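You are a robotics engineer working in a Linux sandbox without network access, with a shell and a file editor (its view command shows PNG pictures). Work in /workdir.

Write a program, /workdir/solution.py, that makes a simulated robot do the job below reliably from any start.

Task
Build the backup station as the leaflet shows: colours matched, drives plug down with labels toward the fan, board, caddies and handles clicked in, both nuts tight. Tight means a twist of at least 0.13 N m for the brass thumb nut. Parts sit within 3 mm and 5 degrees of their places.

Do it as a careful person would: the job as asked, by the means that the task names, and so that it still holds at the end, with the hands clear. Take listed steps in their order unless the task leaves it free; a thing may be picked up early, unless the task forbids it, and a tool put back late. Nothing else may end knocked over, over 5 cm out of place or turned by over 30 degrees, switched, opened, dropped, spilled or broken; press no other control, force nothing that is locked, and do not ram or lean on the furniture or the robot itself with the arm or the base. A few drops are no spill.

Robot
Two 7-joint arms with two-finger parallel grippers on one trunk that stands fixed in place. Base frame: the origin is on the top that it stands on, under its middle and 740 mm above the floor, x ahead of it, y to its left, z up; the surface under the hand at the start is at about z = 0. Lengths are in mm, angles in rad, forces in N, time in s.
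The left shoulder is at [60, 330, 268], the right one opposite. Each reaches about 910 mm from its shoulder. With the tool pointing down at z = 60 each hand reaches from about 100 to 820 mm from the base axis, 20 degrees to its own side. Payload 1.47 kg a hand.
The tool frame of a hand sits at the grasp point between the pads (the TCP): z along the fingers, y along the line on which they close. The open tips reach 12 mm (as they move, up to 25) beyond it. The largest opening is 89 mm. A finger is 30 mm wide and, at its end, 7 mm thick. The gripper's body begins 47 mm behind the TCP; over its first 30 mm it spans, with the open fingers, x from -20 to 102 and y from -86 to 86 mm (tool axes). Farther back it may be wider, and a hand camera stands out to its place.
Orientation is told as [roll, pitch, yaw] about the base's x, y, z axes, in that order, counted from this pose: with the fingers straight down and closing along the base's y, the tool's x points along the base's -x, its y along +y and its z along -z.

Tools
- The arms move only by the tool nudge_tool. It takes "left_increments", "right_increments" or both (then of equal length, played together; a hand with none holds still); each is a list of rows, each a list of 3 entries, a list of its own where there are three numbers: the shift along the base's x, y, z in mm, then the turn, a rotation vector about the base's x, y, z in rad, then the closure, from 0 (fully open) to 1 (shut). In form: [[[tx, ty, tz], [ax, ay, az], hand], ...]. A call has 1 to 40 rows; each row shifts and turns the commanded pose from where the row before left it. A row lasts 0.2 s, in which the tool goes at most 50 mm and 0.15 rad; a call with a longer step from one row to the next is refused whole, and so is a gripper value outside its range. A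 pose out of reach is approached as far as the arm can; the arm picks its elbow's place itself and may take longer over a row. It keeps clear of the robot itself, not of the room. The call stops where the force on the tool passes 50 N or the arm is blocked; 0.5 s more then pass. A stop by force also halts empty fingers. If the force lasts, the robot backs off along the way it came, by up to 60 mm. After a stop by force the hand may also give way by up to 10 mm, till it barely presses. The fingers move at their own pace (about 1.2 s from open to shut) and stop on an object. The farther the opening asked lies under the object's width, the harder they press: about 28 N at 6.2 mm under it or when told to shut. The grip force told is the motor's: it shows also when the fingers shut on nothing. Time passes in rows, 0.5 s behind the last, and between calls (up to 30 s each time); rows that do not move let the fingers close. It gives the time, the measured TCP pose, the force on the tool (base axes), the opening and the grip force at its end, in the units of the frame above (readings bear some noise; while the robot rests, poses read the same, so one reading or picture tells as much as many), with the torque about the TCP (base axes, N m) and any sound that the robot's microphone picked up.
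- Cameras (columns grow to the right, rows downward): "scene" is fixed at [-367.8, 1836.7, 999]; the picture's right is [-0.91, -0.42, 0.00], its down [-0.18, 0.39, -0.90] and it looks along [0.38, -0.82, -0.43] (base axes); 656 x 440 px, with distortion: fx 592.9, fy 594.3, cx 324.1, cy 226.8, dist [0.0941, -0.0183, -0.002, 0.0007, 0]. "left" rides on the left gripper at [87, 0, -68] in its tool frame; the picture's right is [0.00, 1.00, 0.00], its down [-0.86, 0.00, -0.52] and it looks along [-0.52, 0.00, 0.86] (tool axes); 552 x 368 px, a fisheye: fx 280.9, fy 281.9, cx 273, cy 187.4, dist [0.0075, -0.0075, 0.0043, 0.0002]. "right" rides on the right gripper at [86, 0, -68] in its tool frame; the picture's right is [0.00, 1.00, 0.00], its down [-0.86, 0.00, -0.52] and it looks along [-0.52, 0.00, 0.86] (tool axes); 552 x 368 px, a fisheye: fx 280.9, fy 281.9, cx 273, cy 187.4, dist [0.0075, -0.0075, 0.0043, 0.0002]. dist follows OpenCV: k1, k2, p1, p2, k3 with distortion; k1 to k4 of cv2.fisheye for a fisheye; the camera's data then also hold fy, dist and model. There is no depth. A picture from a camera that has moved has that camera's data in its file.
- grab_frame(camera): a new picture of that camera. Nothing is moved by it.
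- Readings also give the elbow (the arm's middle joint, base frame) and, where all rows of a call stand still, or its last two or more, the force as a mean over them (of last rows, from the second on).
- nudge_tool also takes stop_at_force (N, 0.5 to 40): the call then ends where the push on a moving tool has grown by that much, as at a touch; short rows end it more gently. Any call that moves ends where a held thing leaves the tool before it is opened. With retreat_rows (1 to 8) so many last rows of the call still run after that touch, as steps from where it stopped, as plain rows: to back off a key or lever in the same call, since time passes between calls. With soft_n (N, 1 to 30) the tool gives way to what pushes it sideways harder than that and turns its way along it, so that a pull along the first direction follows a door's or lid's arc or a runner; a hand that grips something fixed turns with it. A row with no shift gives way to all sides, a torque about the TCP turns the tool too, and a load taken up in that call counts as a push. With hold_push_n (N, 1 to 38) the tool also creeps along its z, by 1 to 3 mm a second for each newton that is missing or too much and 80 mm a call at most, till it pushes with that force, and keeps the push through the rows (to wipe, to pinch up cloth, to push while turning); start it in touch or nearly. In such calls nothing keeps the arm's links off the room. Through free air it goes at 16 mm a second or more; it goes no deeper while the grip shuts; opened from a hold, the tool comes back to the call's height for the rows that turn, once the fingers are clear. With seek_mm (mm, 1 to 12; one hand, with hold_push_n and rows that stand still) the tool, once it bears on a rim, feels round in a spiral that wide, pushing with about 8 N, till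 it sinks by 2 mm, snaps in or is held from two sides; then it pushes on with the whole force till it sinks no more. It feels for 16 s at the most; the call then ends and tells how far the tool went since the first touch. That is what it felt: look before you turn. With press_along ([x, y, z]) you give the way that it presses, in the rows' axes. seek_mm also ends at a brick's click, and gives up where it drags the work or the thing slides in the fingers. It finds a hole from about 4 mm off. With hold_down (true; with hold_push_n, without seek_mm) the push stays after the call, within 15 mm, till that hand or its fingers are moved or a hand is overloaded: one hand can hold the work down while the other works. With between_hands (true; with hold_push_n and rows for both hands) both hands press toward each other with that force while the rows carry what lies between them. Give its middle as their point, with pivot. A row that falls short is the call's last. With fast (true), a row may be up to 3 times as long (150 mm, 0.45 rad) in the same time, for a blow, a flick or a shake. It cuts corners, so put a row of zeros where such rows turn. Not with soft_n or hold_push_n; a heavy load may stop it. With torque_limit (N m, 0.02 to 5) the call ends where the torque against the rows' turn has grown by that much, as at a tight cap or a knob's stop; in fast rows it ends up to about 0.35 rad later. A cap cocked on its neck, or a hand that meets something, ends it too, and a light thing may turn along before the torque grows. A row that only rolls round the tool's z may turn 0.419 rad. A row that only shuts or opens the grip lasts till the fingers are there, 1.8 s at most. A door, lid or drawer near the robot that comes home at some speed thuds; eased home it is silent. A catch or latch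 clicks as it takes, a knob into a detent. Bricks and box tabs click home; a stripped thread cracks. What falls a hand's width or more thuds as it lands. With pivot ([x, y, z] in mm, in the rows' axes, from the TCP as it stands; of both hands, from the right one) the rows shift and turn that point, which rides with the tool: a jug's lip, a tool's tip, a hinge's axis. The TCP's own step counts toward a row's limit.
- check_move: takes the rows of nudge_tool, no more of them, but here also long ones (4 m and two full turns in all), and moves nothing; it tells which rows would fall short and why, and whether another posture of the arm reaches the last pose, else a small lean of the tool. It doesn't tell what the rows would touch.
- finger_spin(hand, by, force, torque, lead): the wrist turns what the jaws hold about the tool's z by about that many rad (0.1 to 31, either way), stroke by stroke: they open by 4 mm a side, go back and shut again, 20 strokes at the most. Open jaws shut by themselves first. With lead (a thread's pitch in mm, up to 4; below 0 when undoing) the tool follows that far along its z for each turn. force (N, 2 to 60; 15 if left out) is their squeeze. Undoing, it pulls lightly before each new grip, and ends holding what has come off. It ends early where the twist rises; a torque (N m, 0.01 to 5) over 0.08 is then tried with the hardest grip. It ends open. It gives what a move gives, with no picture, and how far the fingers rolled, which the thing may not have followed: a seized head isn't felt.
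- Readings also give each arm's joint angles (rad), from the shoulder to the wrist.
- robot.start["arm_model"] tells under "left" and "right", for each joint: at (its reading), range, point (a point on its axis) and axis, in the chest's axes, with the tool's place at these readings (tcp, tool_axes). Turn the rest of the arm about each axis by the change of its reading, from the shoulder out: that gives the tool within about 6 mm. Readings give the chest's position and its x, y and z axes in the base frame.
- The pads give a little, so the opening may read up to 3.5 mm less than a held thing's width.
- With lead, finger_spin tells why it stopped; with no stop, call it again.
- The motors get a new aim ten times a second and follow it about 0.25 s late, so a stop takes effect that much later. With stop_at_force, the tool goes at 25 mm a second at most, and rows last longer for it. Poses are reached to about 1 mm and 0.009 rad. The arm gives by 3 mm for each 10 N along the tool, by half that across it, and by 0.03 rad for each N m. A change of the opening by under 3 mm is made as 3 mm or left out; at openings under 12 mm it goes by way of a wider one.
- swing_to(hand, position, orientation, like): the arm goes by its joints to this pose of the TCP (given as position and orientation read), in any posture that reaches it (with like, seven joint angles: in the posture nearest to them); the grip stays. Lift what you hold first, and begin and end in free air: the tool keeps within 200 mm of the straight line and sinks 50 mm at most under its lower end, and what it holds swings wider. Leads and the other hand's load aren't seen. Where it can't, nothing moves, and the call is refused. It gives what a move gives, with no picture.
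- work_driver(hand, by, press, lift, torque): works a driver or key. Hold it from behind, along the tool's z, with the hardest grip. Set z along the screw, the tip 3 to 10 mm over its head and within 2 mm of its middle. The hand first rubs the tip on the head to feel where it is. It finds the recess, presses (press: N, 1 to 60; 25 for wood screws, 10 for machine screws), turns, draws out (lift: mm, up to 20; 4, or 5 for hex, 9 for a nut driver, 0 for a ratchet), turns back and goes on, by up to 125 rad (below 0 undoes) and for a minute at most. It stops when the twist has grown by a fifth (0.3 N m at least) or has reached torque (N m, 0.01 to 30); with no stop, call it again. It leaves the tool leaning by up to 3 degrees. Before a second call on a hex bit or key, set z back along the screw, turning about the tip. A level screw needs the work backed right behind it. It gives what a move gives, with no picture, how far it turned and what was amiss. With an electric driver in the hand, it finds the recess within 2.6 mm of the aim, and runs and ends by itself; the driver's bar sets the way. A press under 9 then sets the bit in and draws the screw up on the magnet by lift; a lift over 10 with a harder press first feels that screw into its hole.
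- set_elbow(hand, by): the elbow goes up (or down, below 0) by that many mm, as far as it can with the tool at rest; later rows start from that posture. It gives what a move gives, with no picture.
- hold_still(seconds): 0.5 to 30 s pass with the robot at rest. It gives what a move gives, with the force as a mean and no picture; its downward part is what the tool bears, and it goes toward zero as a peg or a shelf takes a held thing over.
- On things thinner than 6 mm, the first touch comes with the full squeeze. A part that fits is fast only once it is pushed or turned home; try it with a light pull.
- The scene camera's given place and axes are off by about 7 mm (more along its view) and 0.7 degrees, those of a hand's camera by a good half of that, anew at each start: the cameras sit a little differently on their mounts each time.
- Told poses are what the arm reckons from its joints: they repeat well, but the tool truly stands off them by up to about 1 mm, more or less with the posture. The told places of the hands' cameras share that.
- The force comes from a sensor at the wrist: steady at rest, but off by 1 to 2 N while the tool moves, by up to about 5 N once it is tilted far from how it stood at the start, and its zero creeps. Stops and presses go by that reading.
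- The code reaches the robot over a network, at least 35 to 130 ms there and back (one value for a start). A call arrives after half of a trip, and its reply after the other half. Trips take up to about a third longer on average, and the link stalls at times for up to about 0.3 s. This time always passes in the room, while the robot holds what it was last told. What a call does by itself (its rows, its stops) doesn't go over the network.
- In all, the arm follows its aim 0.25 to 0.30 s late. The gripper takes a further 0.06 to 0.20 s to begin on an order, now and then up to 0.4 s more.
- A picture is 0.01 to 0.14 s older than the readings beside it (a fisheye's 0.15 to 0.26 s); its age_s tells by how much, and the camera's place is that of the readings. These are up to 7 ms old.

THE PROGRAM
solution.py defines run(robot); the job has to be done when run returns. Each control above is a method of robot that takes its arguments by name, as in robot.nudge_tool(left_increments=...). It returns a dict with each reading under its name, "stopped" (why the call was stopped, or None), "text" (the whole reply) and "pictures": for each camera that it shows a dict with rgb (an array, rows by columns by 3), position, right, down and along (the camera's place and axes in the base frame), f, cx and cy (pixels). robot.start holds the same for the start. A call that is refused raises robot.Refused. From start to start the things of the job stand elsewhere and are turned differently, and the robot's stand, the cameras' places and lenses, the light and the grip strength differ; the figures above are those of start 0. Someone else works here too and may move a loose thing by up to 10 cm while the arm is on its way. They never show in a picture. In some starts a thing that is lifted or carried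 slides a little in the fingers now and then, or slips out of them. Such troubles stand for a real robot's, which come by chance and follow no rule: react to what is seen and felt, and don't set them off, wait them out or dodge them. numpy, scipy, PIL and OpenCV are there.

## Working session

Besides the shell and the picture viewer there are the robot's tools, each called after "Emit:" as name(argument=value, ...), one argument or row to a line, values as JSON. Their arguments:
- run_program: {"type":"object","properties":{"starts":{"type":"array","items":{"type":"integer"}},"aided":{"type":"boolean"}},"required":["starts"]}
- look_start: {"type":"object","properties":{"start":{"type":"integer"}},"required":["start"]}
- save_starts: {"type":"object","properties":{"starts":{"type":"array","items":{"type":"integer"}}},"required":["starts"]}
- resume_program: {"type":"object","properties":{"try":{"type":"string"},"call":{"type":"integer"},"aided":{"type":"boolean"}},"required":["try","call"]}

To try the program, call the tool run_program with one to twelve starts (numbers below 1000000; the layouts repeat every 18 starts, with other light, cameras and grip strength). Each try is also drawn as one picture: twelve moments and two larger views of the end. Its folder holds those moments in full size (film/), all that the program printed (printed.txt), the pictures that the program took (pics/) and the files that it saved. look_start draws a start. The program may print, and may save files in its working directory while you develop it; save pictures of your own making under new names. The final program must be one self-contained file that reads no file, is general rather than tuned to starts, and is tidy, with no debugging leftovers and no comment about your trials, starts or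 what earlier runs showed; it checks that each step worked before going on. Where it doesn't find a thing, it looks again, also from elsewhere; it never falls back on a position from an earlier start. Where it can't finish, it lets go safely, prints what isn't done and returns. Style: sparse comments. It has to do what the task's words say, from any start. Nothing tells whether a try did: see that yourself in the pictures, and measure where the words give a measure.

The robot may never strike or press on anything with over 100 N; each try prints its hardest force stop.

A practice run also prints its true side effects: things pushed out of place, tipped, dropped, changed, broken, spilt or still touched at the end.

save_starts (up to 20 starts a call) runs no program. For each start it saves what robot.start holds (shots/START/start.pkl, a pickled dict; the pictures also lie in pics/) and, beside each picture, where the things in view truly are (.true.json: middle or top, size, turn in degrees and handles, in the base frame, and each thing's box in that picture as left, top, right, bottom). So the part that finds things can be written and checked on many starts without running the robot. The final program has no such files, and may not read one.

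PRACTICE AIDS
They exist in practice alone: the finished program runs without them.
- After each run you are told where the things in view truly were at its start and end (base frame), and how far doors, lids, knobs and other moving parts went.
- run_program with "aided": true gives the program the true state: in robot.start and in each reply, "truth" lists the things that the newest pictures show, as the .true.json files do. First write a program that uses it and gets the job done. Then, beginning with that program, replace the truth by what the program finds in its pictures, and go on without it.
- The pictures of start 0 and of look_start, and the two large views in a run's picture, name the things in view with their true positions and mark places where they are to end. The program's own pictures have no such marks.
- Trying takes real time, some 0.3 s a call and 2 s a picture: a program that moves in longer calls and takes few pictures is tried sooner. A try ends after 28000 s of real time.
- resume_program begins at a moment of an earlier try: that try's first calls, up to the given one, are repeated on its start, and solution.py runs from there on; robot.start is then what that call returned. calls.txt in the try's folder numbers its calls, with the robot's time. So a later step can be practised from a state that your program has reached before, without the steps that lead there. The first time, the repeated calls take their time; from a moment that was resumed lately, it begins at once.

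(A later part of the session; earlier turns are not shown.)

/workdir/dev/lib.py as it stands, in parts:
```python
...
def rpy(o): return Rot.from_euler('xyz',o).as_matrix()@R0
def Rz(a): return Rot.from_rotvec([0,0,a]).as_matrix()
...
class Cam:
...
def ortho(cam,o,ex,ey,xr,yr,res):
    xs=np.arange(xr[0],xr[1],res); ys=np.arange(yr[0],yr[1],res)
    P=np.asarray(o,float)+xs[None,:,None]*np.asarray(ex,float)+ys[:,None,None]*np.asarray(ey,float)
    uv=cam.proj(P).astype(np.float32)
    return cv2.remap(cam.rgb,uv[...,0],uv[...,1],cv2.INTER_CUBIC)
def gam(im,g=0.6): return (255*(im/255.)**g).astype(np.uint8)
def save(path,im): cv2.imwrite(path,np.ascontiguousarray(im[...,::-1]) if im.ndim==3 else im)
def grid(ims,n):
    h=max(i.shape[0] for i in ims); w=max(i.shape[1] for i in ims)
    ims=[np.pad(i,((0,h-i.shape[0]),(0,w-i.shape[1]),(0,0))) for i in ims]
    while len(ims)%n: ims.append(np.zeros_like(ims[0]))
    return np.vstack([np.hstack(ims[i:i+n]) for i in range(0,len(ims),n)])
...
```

View /tmp/a.png

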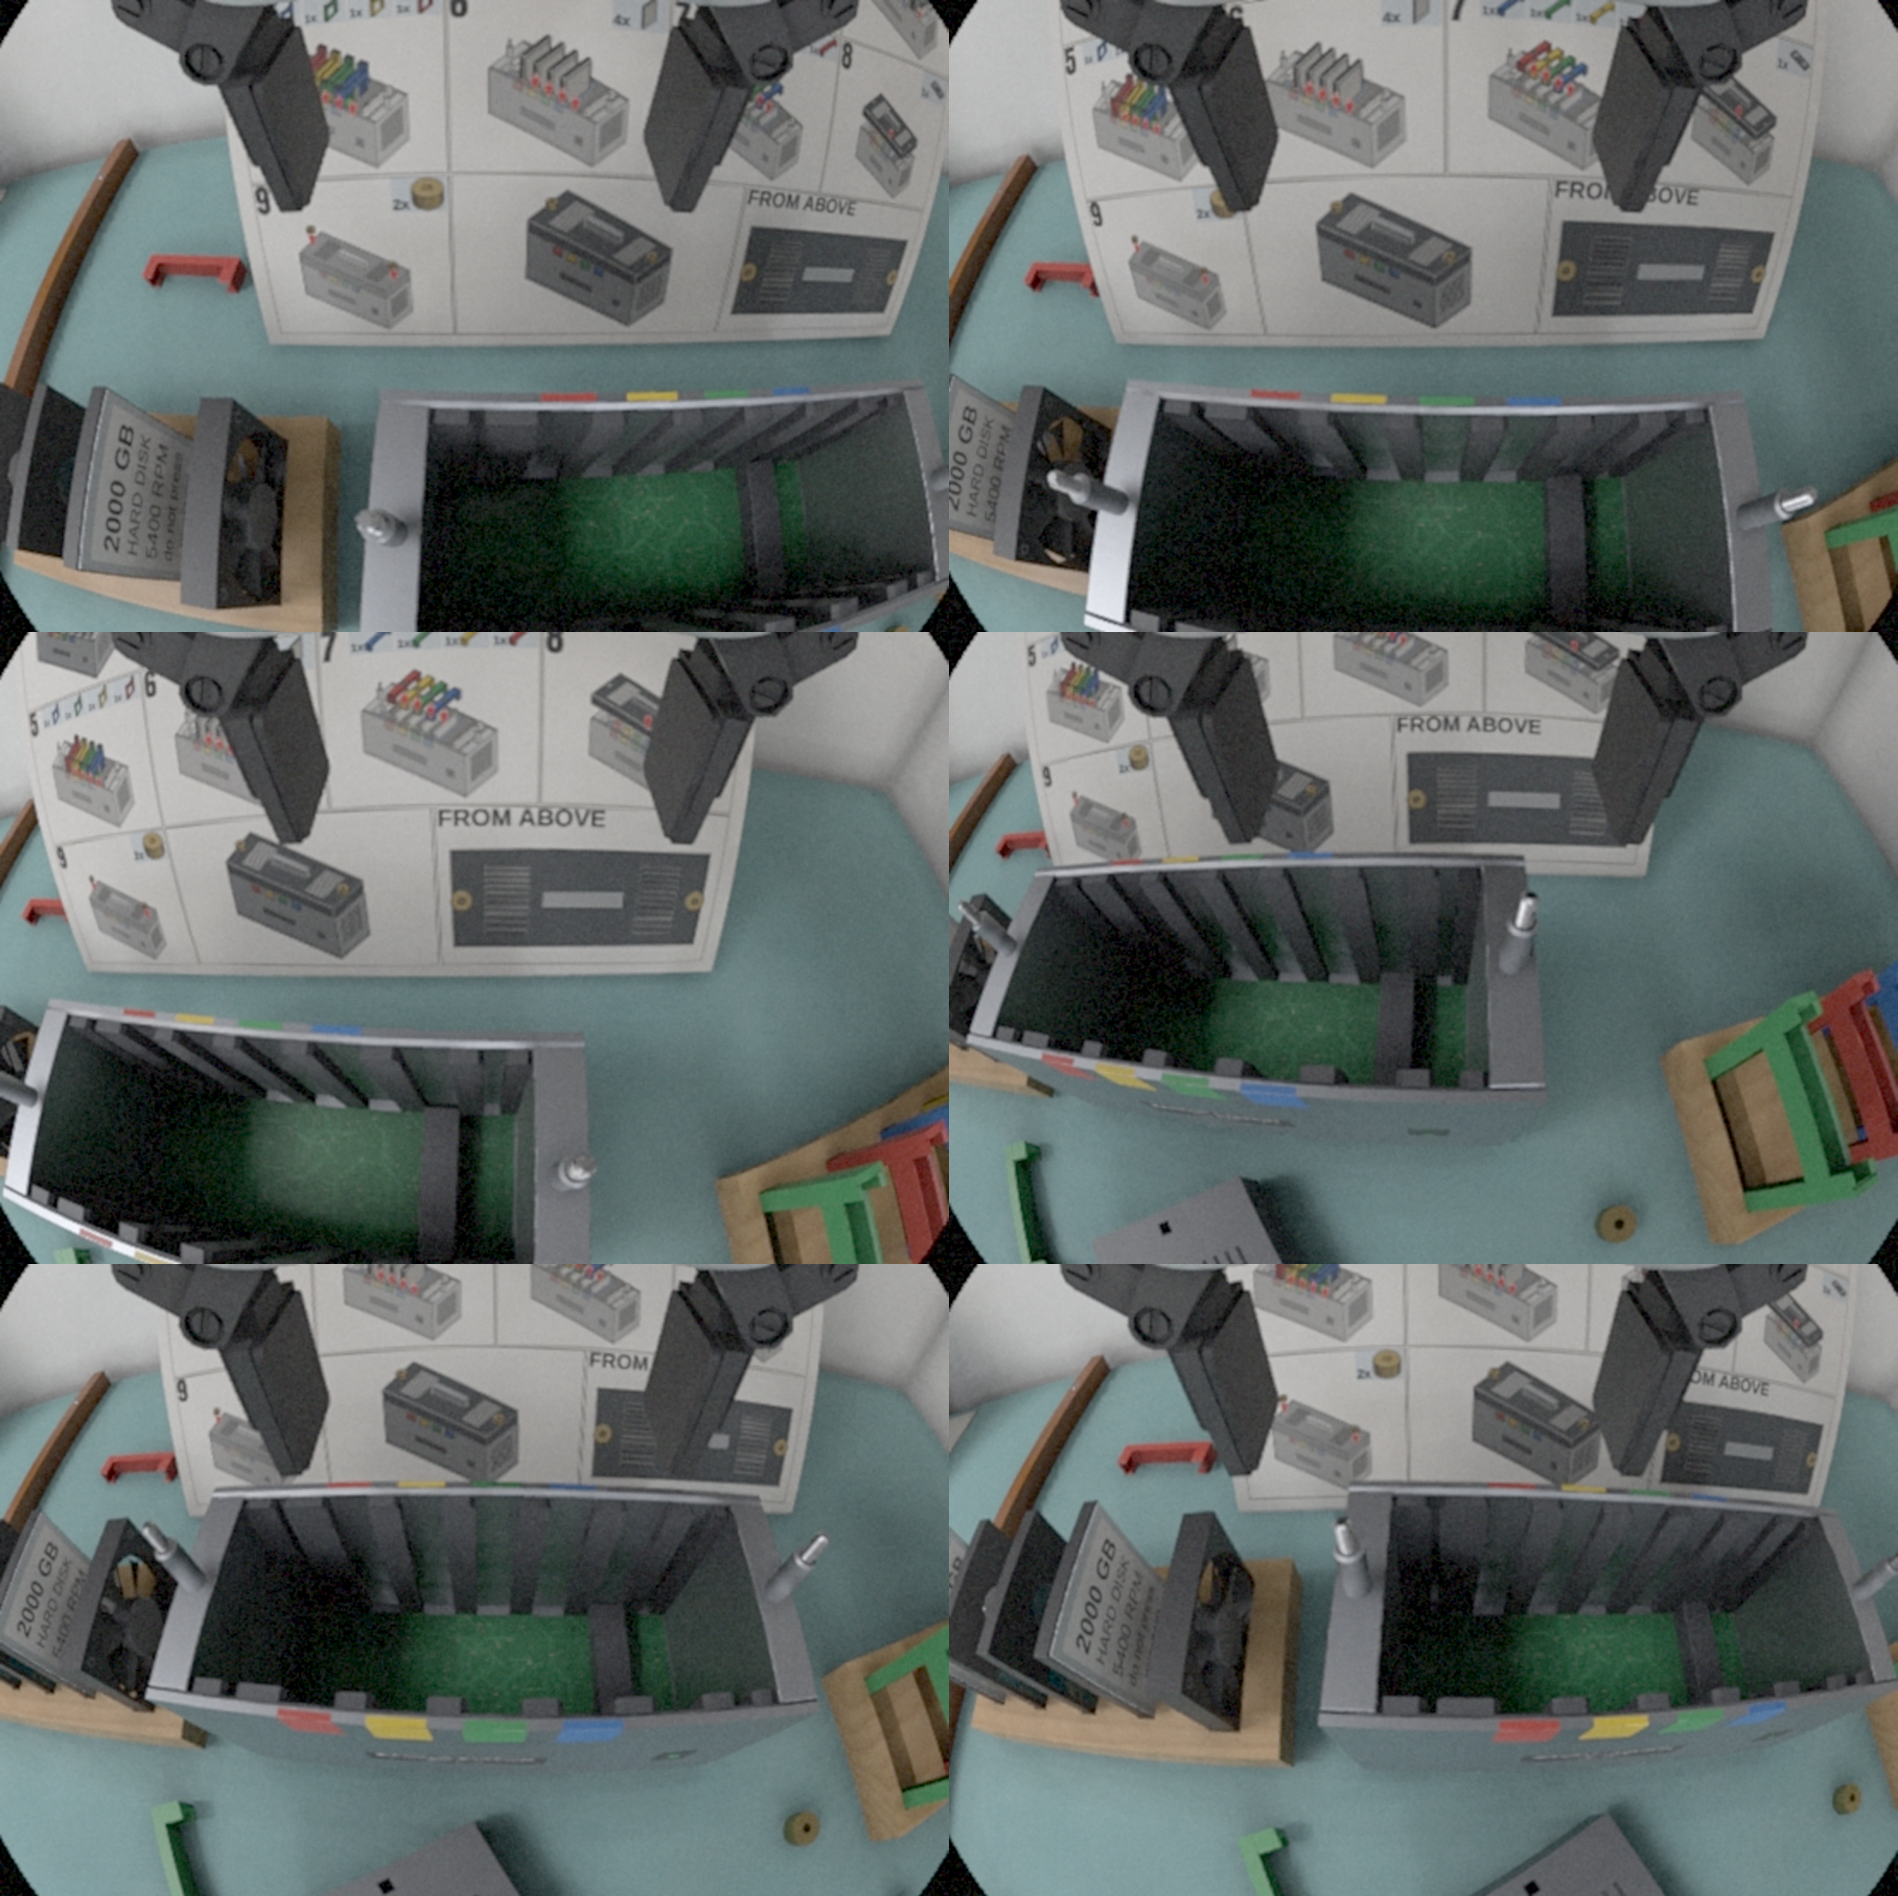

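View /tmp/b.png

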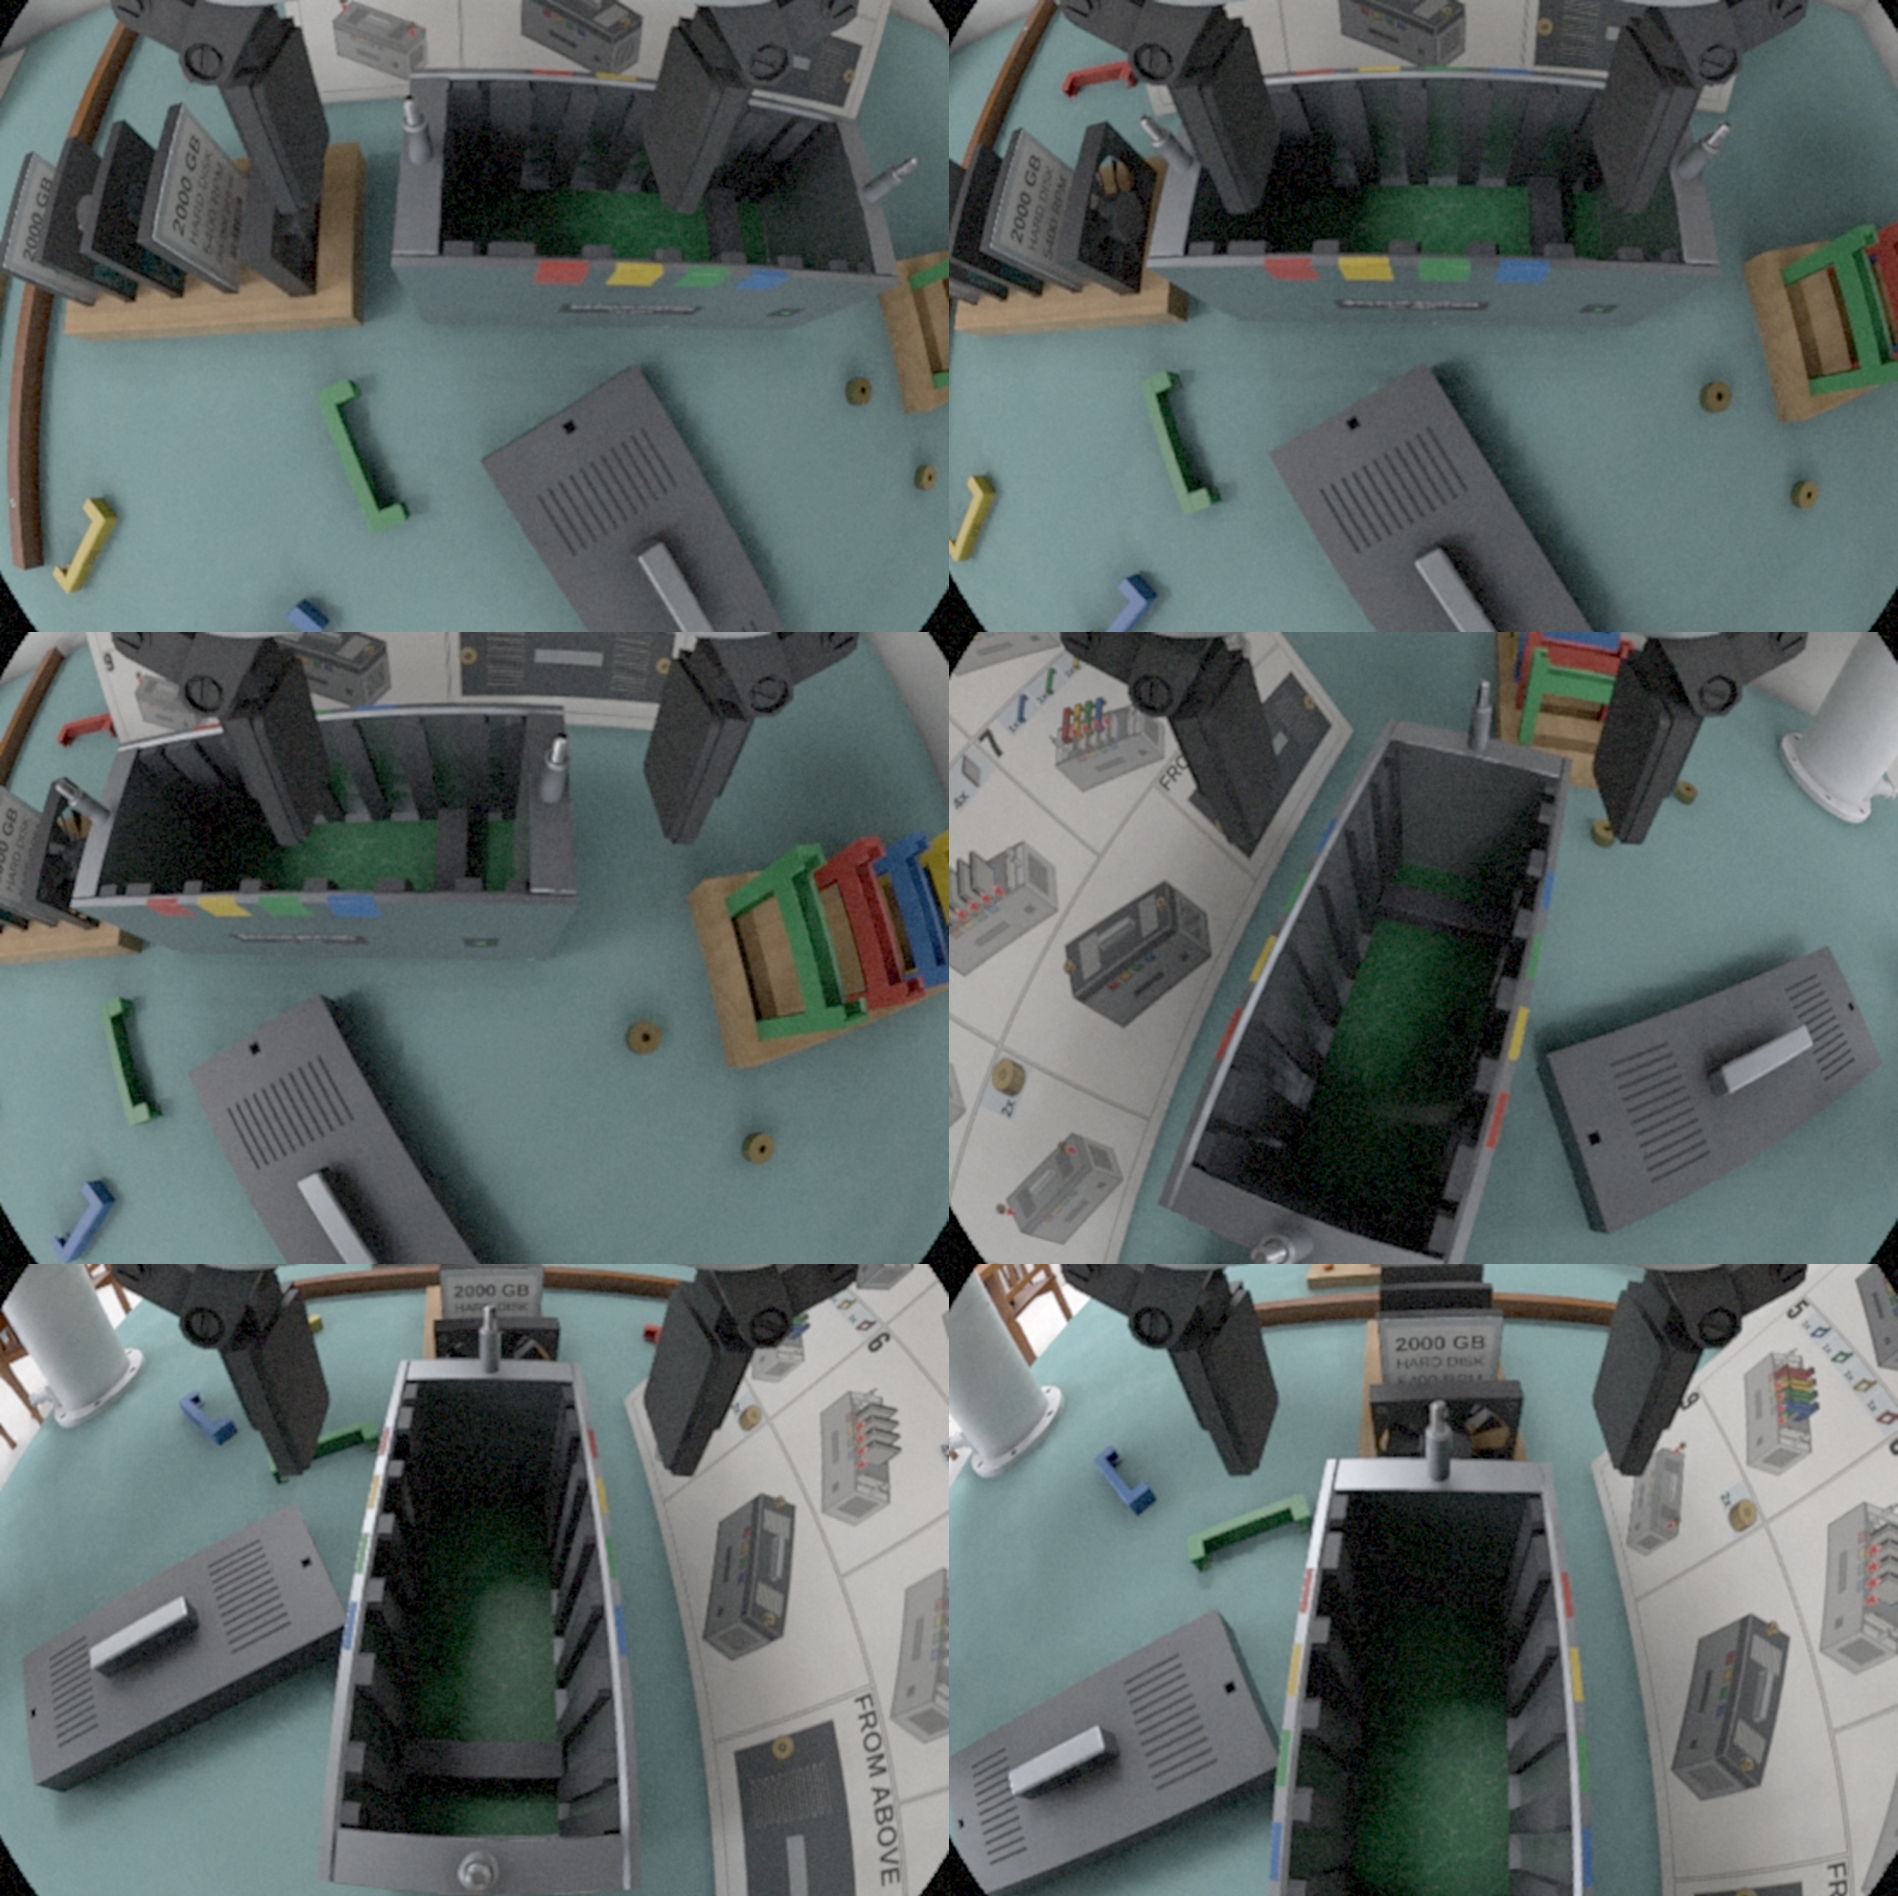

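View /tmp/c.png

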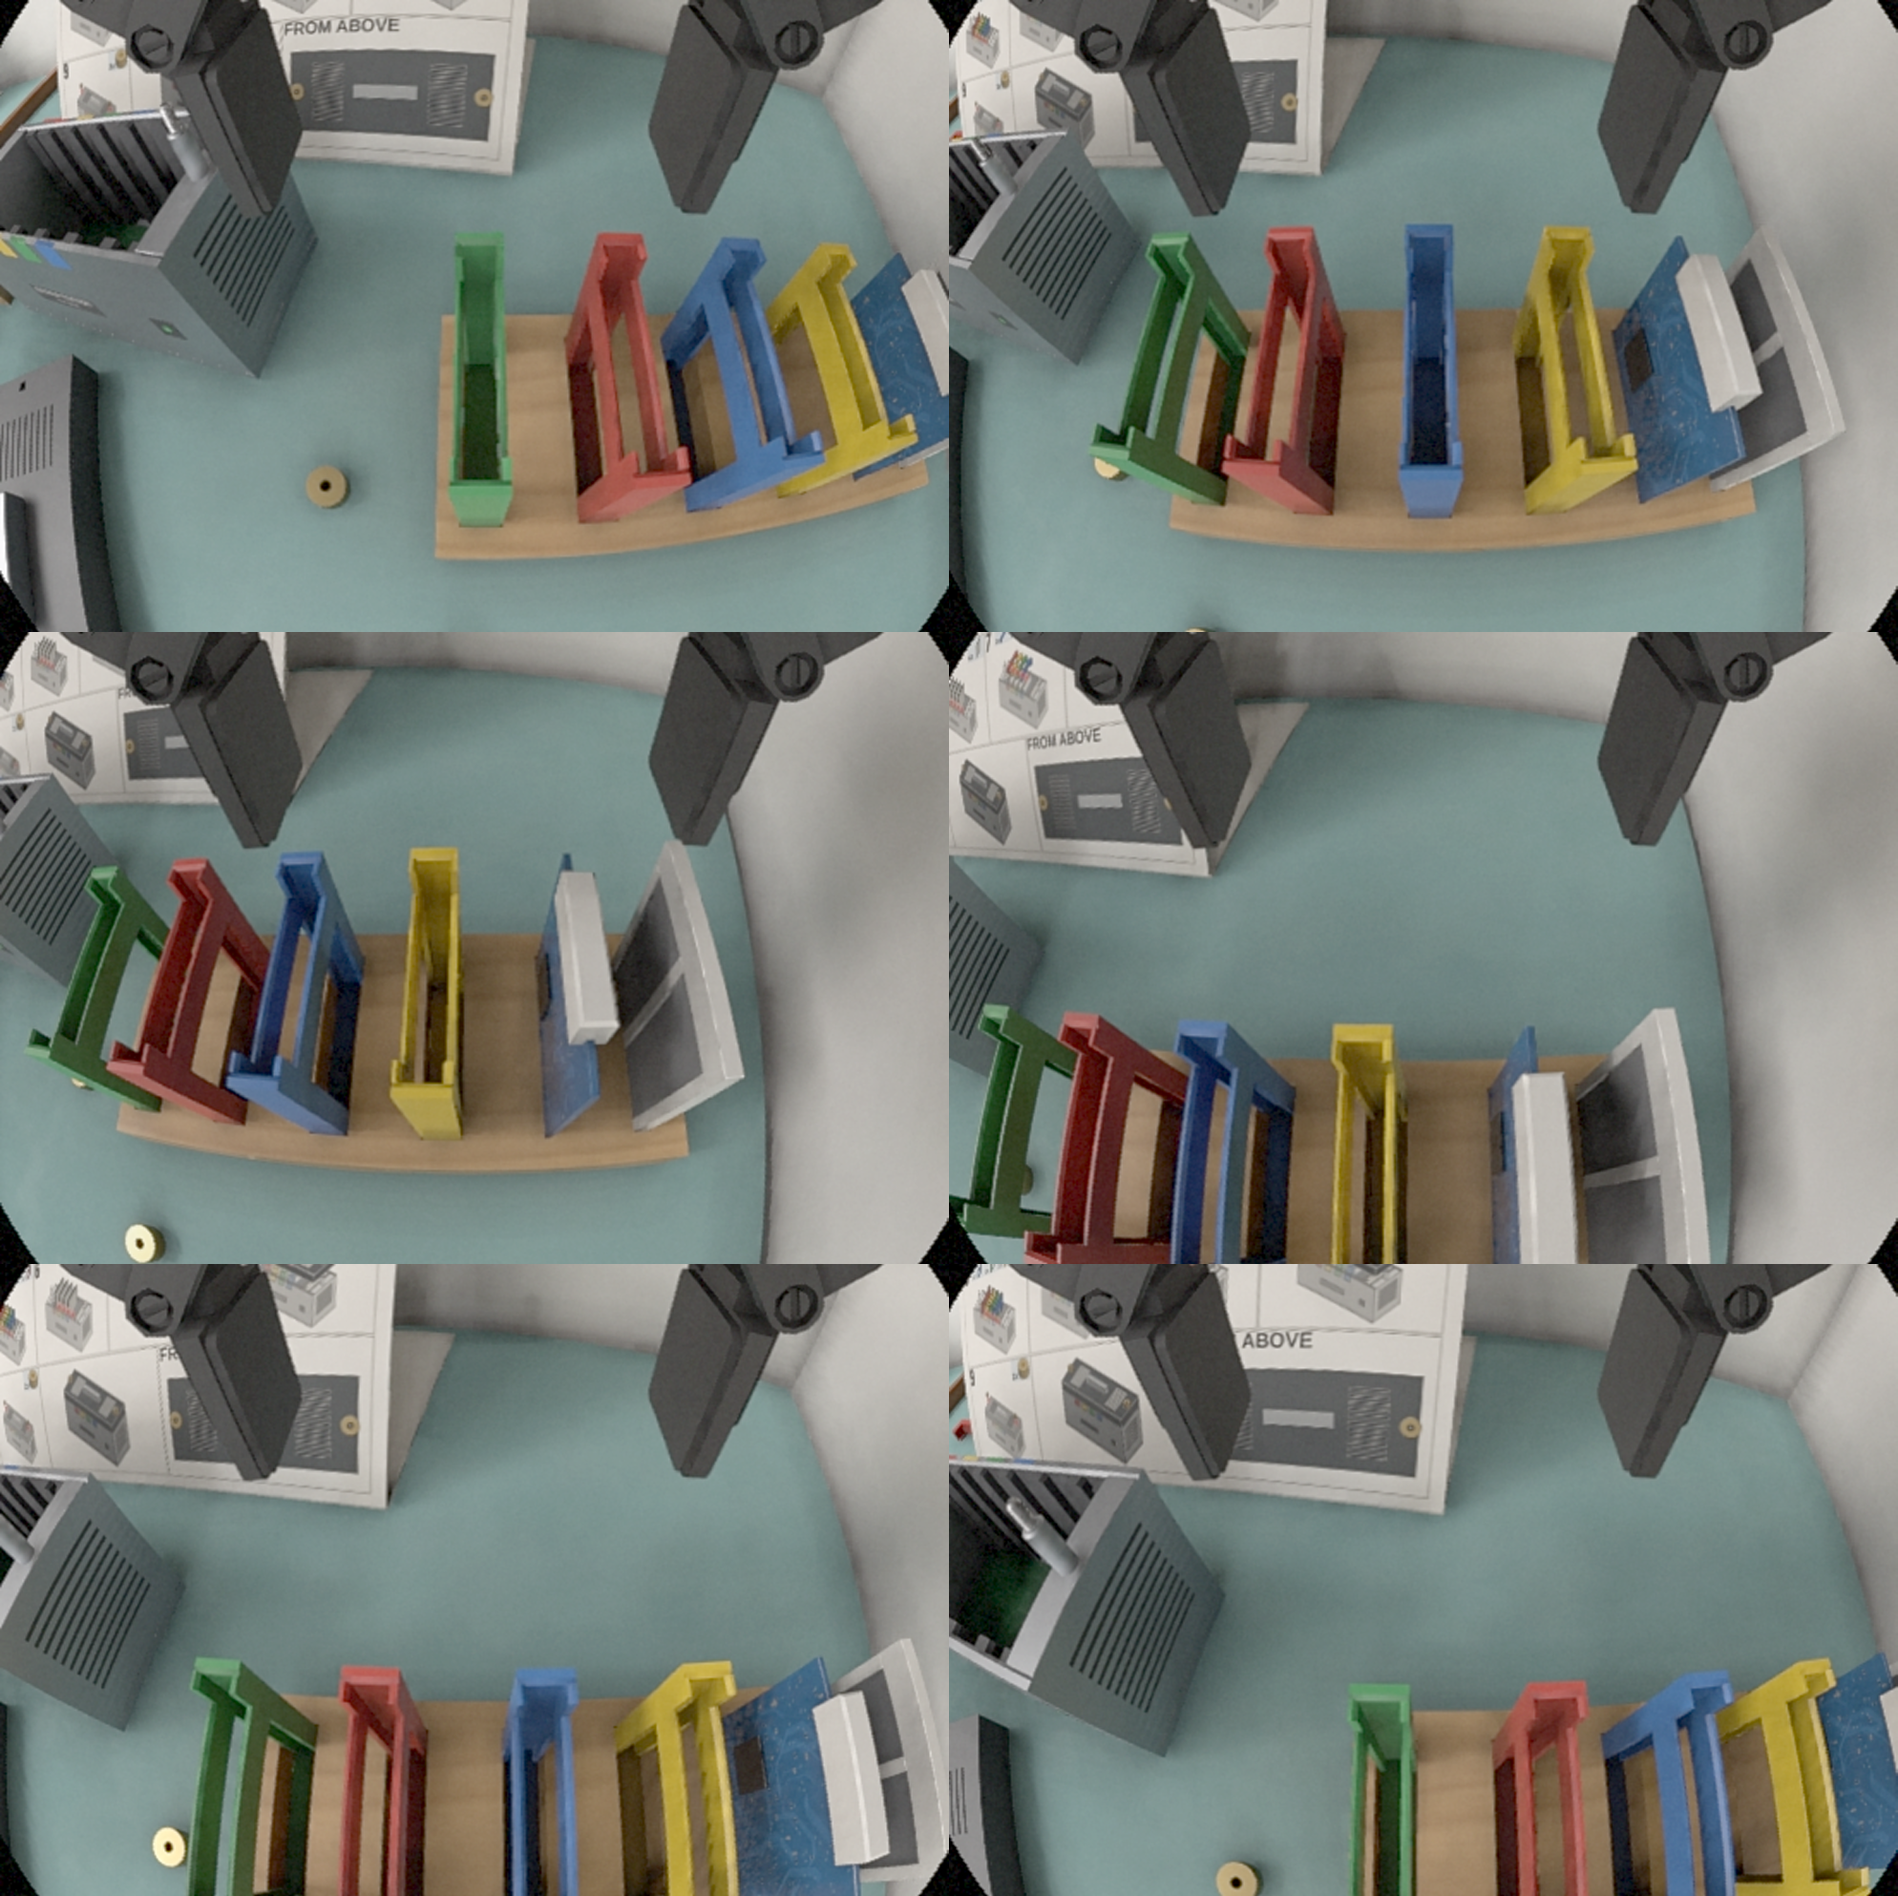

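View /tmp/d.png

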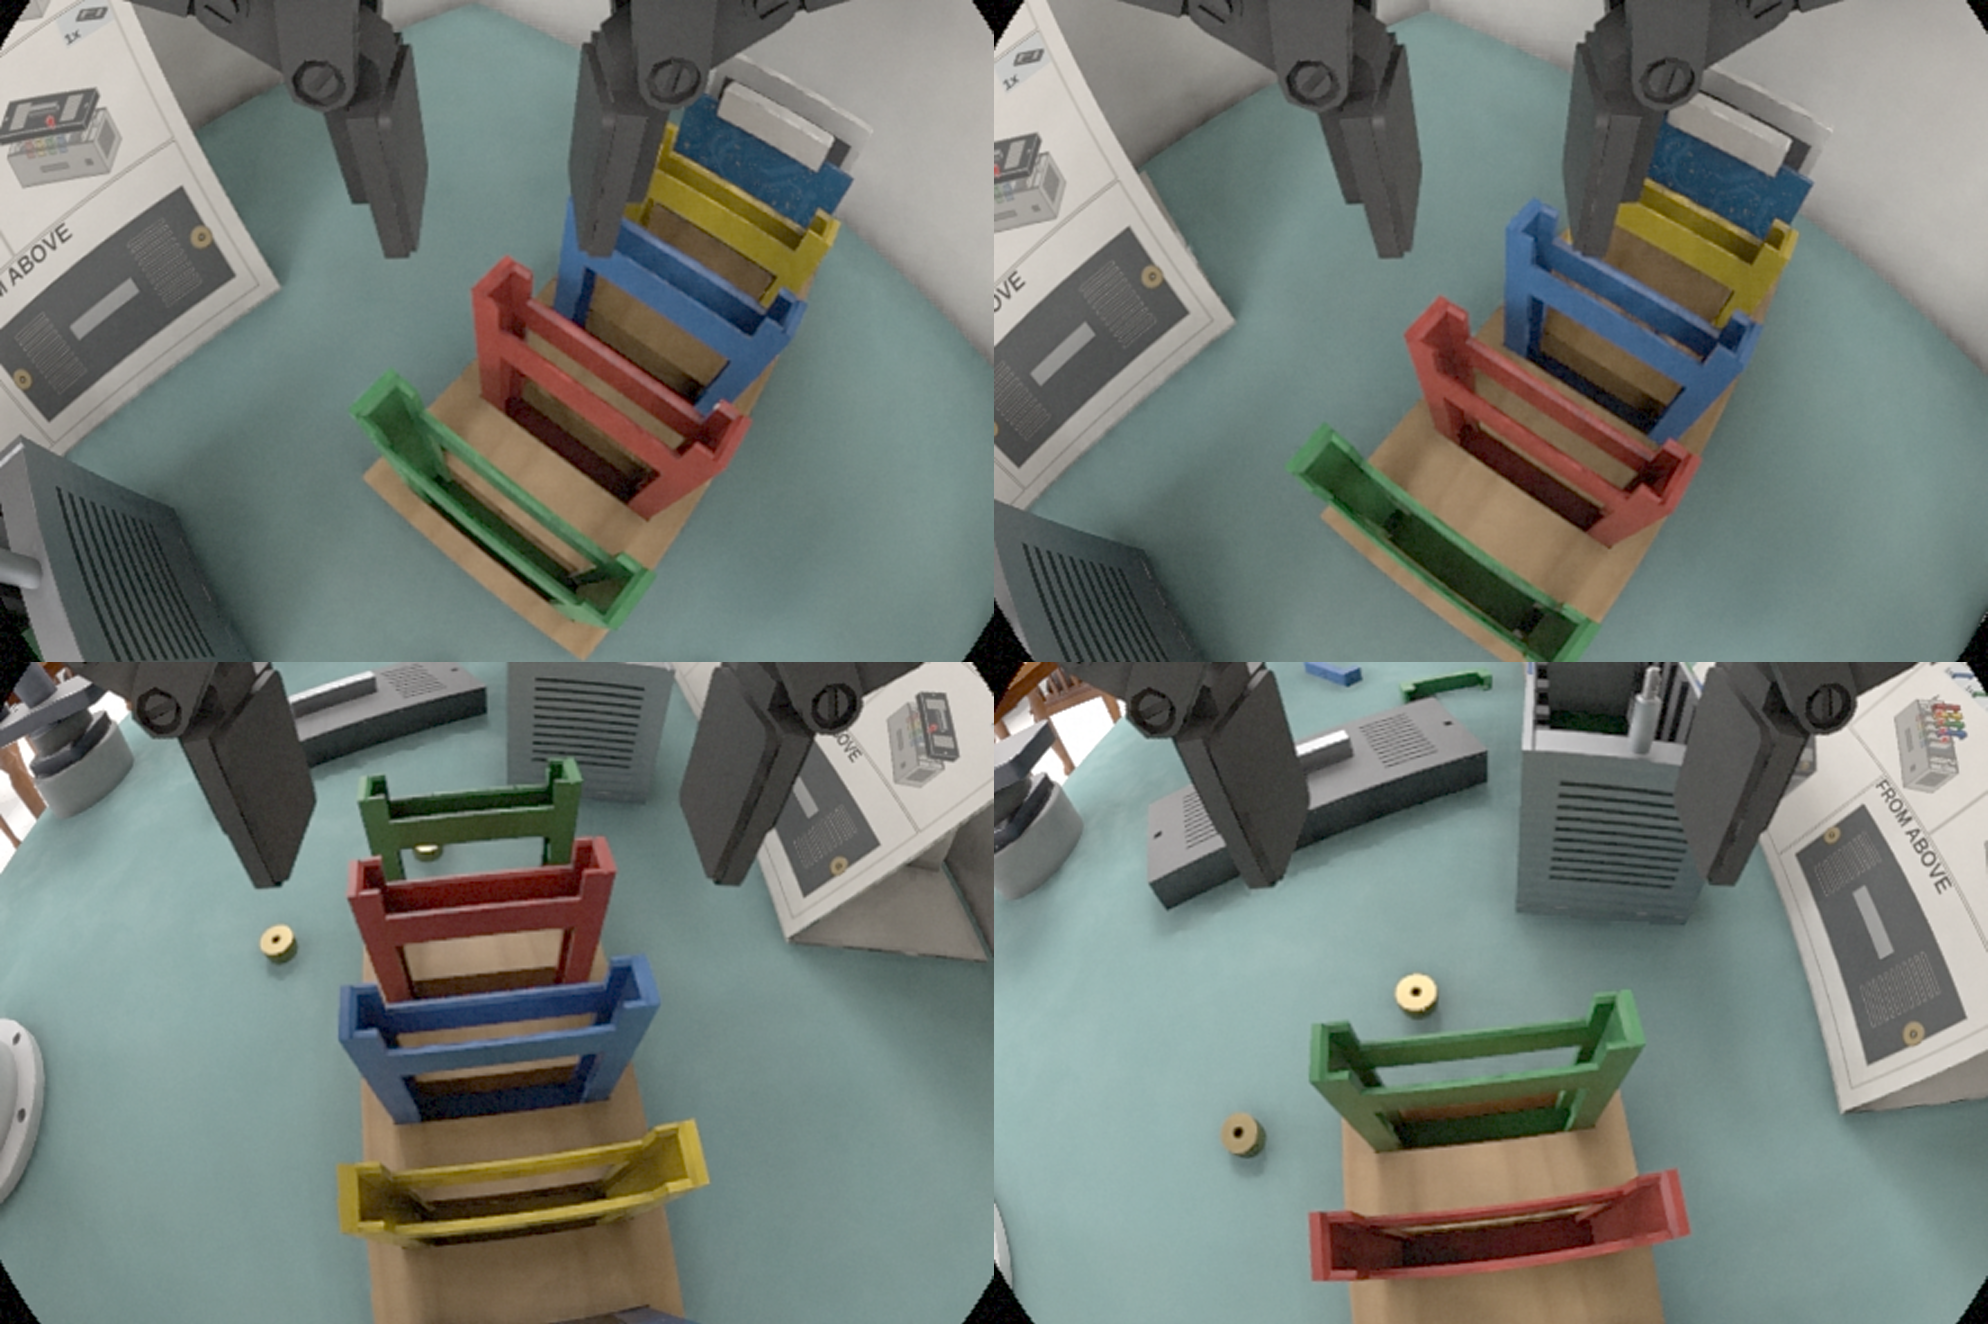

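```bash
cd /workdir
python3 -c "
import sys; sys.path.insert(0,'dev')
from lib import *
S=pickle.load(open('runs/003_start0/shots.pkl','rb'))
C=[Cam(p) for t,p,l in S]
A=Rz(np.radians(-98)); H=np.array([458,-16,95.])
ims=[gam(ortho(C[i],H,A[:,0],-A[:,1],(-125,125),(-55,55),0.25),0.55) for i in (9,12,19,17)]
for im in ims:
    for u in (-112,112): im[:,int((u+125)*4)]=[255,0,255]
    for v in (-45,45): im[int((v+55)*4)]=[255,0,255]
save('/tmp/a.png',grid(ims,2))
for i in range(18):
    s=pickle.load(open(f'shots/{i}/start.pkl','rb'))
    if i<5:
      for h in ('left','right'):
        p=s['pictures'][h]; R=rpy(s[h+'_orientation']); c=Cam(p)
        print(i,h,p['cx'],p['cy'],p['fy'],p['dist'],R.T@(c.c-s[h+'_position']),np.degrees(Rot.from_matrix(R.T@c.R@CAMR.T).as_rotvec()))
"
```

```text
0 left 273.0 187.4 281.9 [ 0.01 -0.01  0.    0.  ] [ 86.2    1.57 -66.1 ] [ 0.   -0.03  0.02]
0 right 273.0 187.4 281.9 [ 0.01 -0.01  0.    0.  ] [ 85.7    0.09 -68.1 ] [ 0.01  0.04 -0.03]
1 left 273.0 187.4 281.9 [ 0.01 -0.01  0.    0.  ] [ 86.1    1.17 -66.5 ] [-0.12 -0.12 -0.07]
1 right 273.0 187.4 281.9 [ 0.01 -0.01  0.    0.  ] [ 85.6   0.1 -67.9] [-0.05 -0.11 -0.05]
2 left 273.0 187.4 281.9 [ 0.01 -0.01  0.    0.  ] [ 86.2    1.33 -66.  ] [ 0.01 -0.04 -0.01]
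2 right 273.0 187.4 281.9 [ 0.01 -0.01  0.    0.  ] [ 85.1   0.2 -67.4] [ 0.05 -0.05  0.06]
3 left 273.0 187.4 281.9 [ 0.01 -0.01  0.    0.  ] [ 86.1   1.3 -66.4] [ 0.06 -0.11  0.06]
3 right 273.0 187.4 281.9 [ 0.01 -0.01  0.    0.  ] [ 85.64   0.2  -68.03] [ 0.04 -0.14  0.1 ]
4 left 273.0 187.4 281.9 [ 0.01 -0.01  0.    0.  ] [ 86.1   1.6 -66.1] [-0.05 -0.11 -0.01]
4 right 273.0 187.4 281.9 [ 0.01 -0.01  0.    0.  ] [ 85.7   0.1 -67.9] [-0.07 -0.08 -0.05]
```

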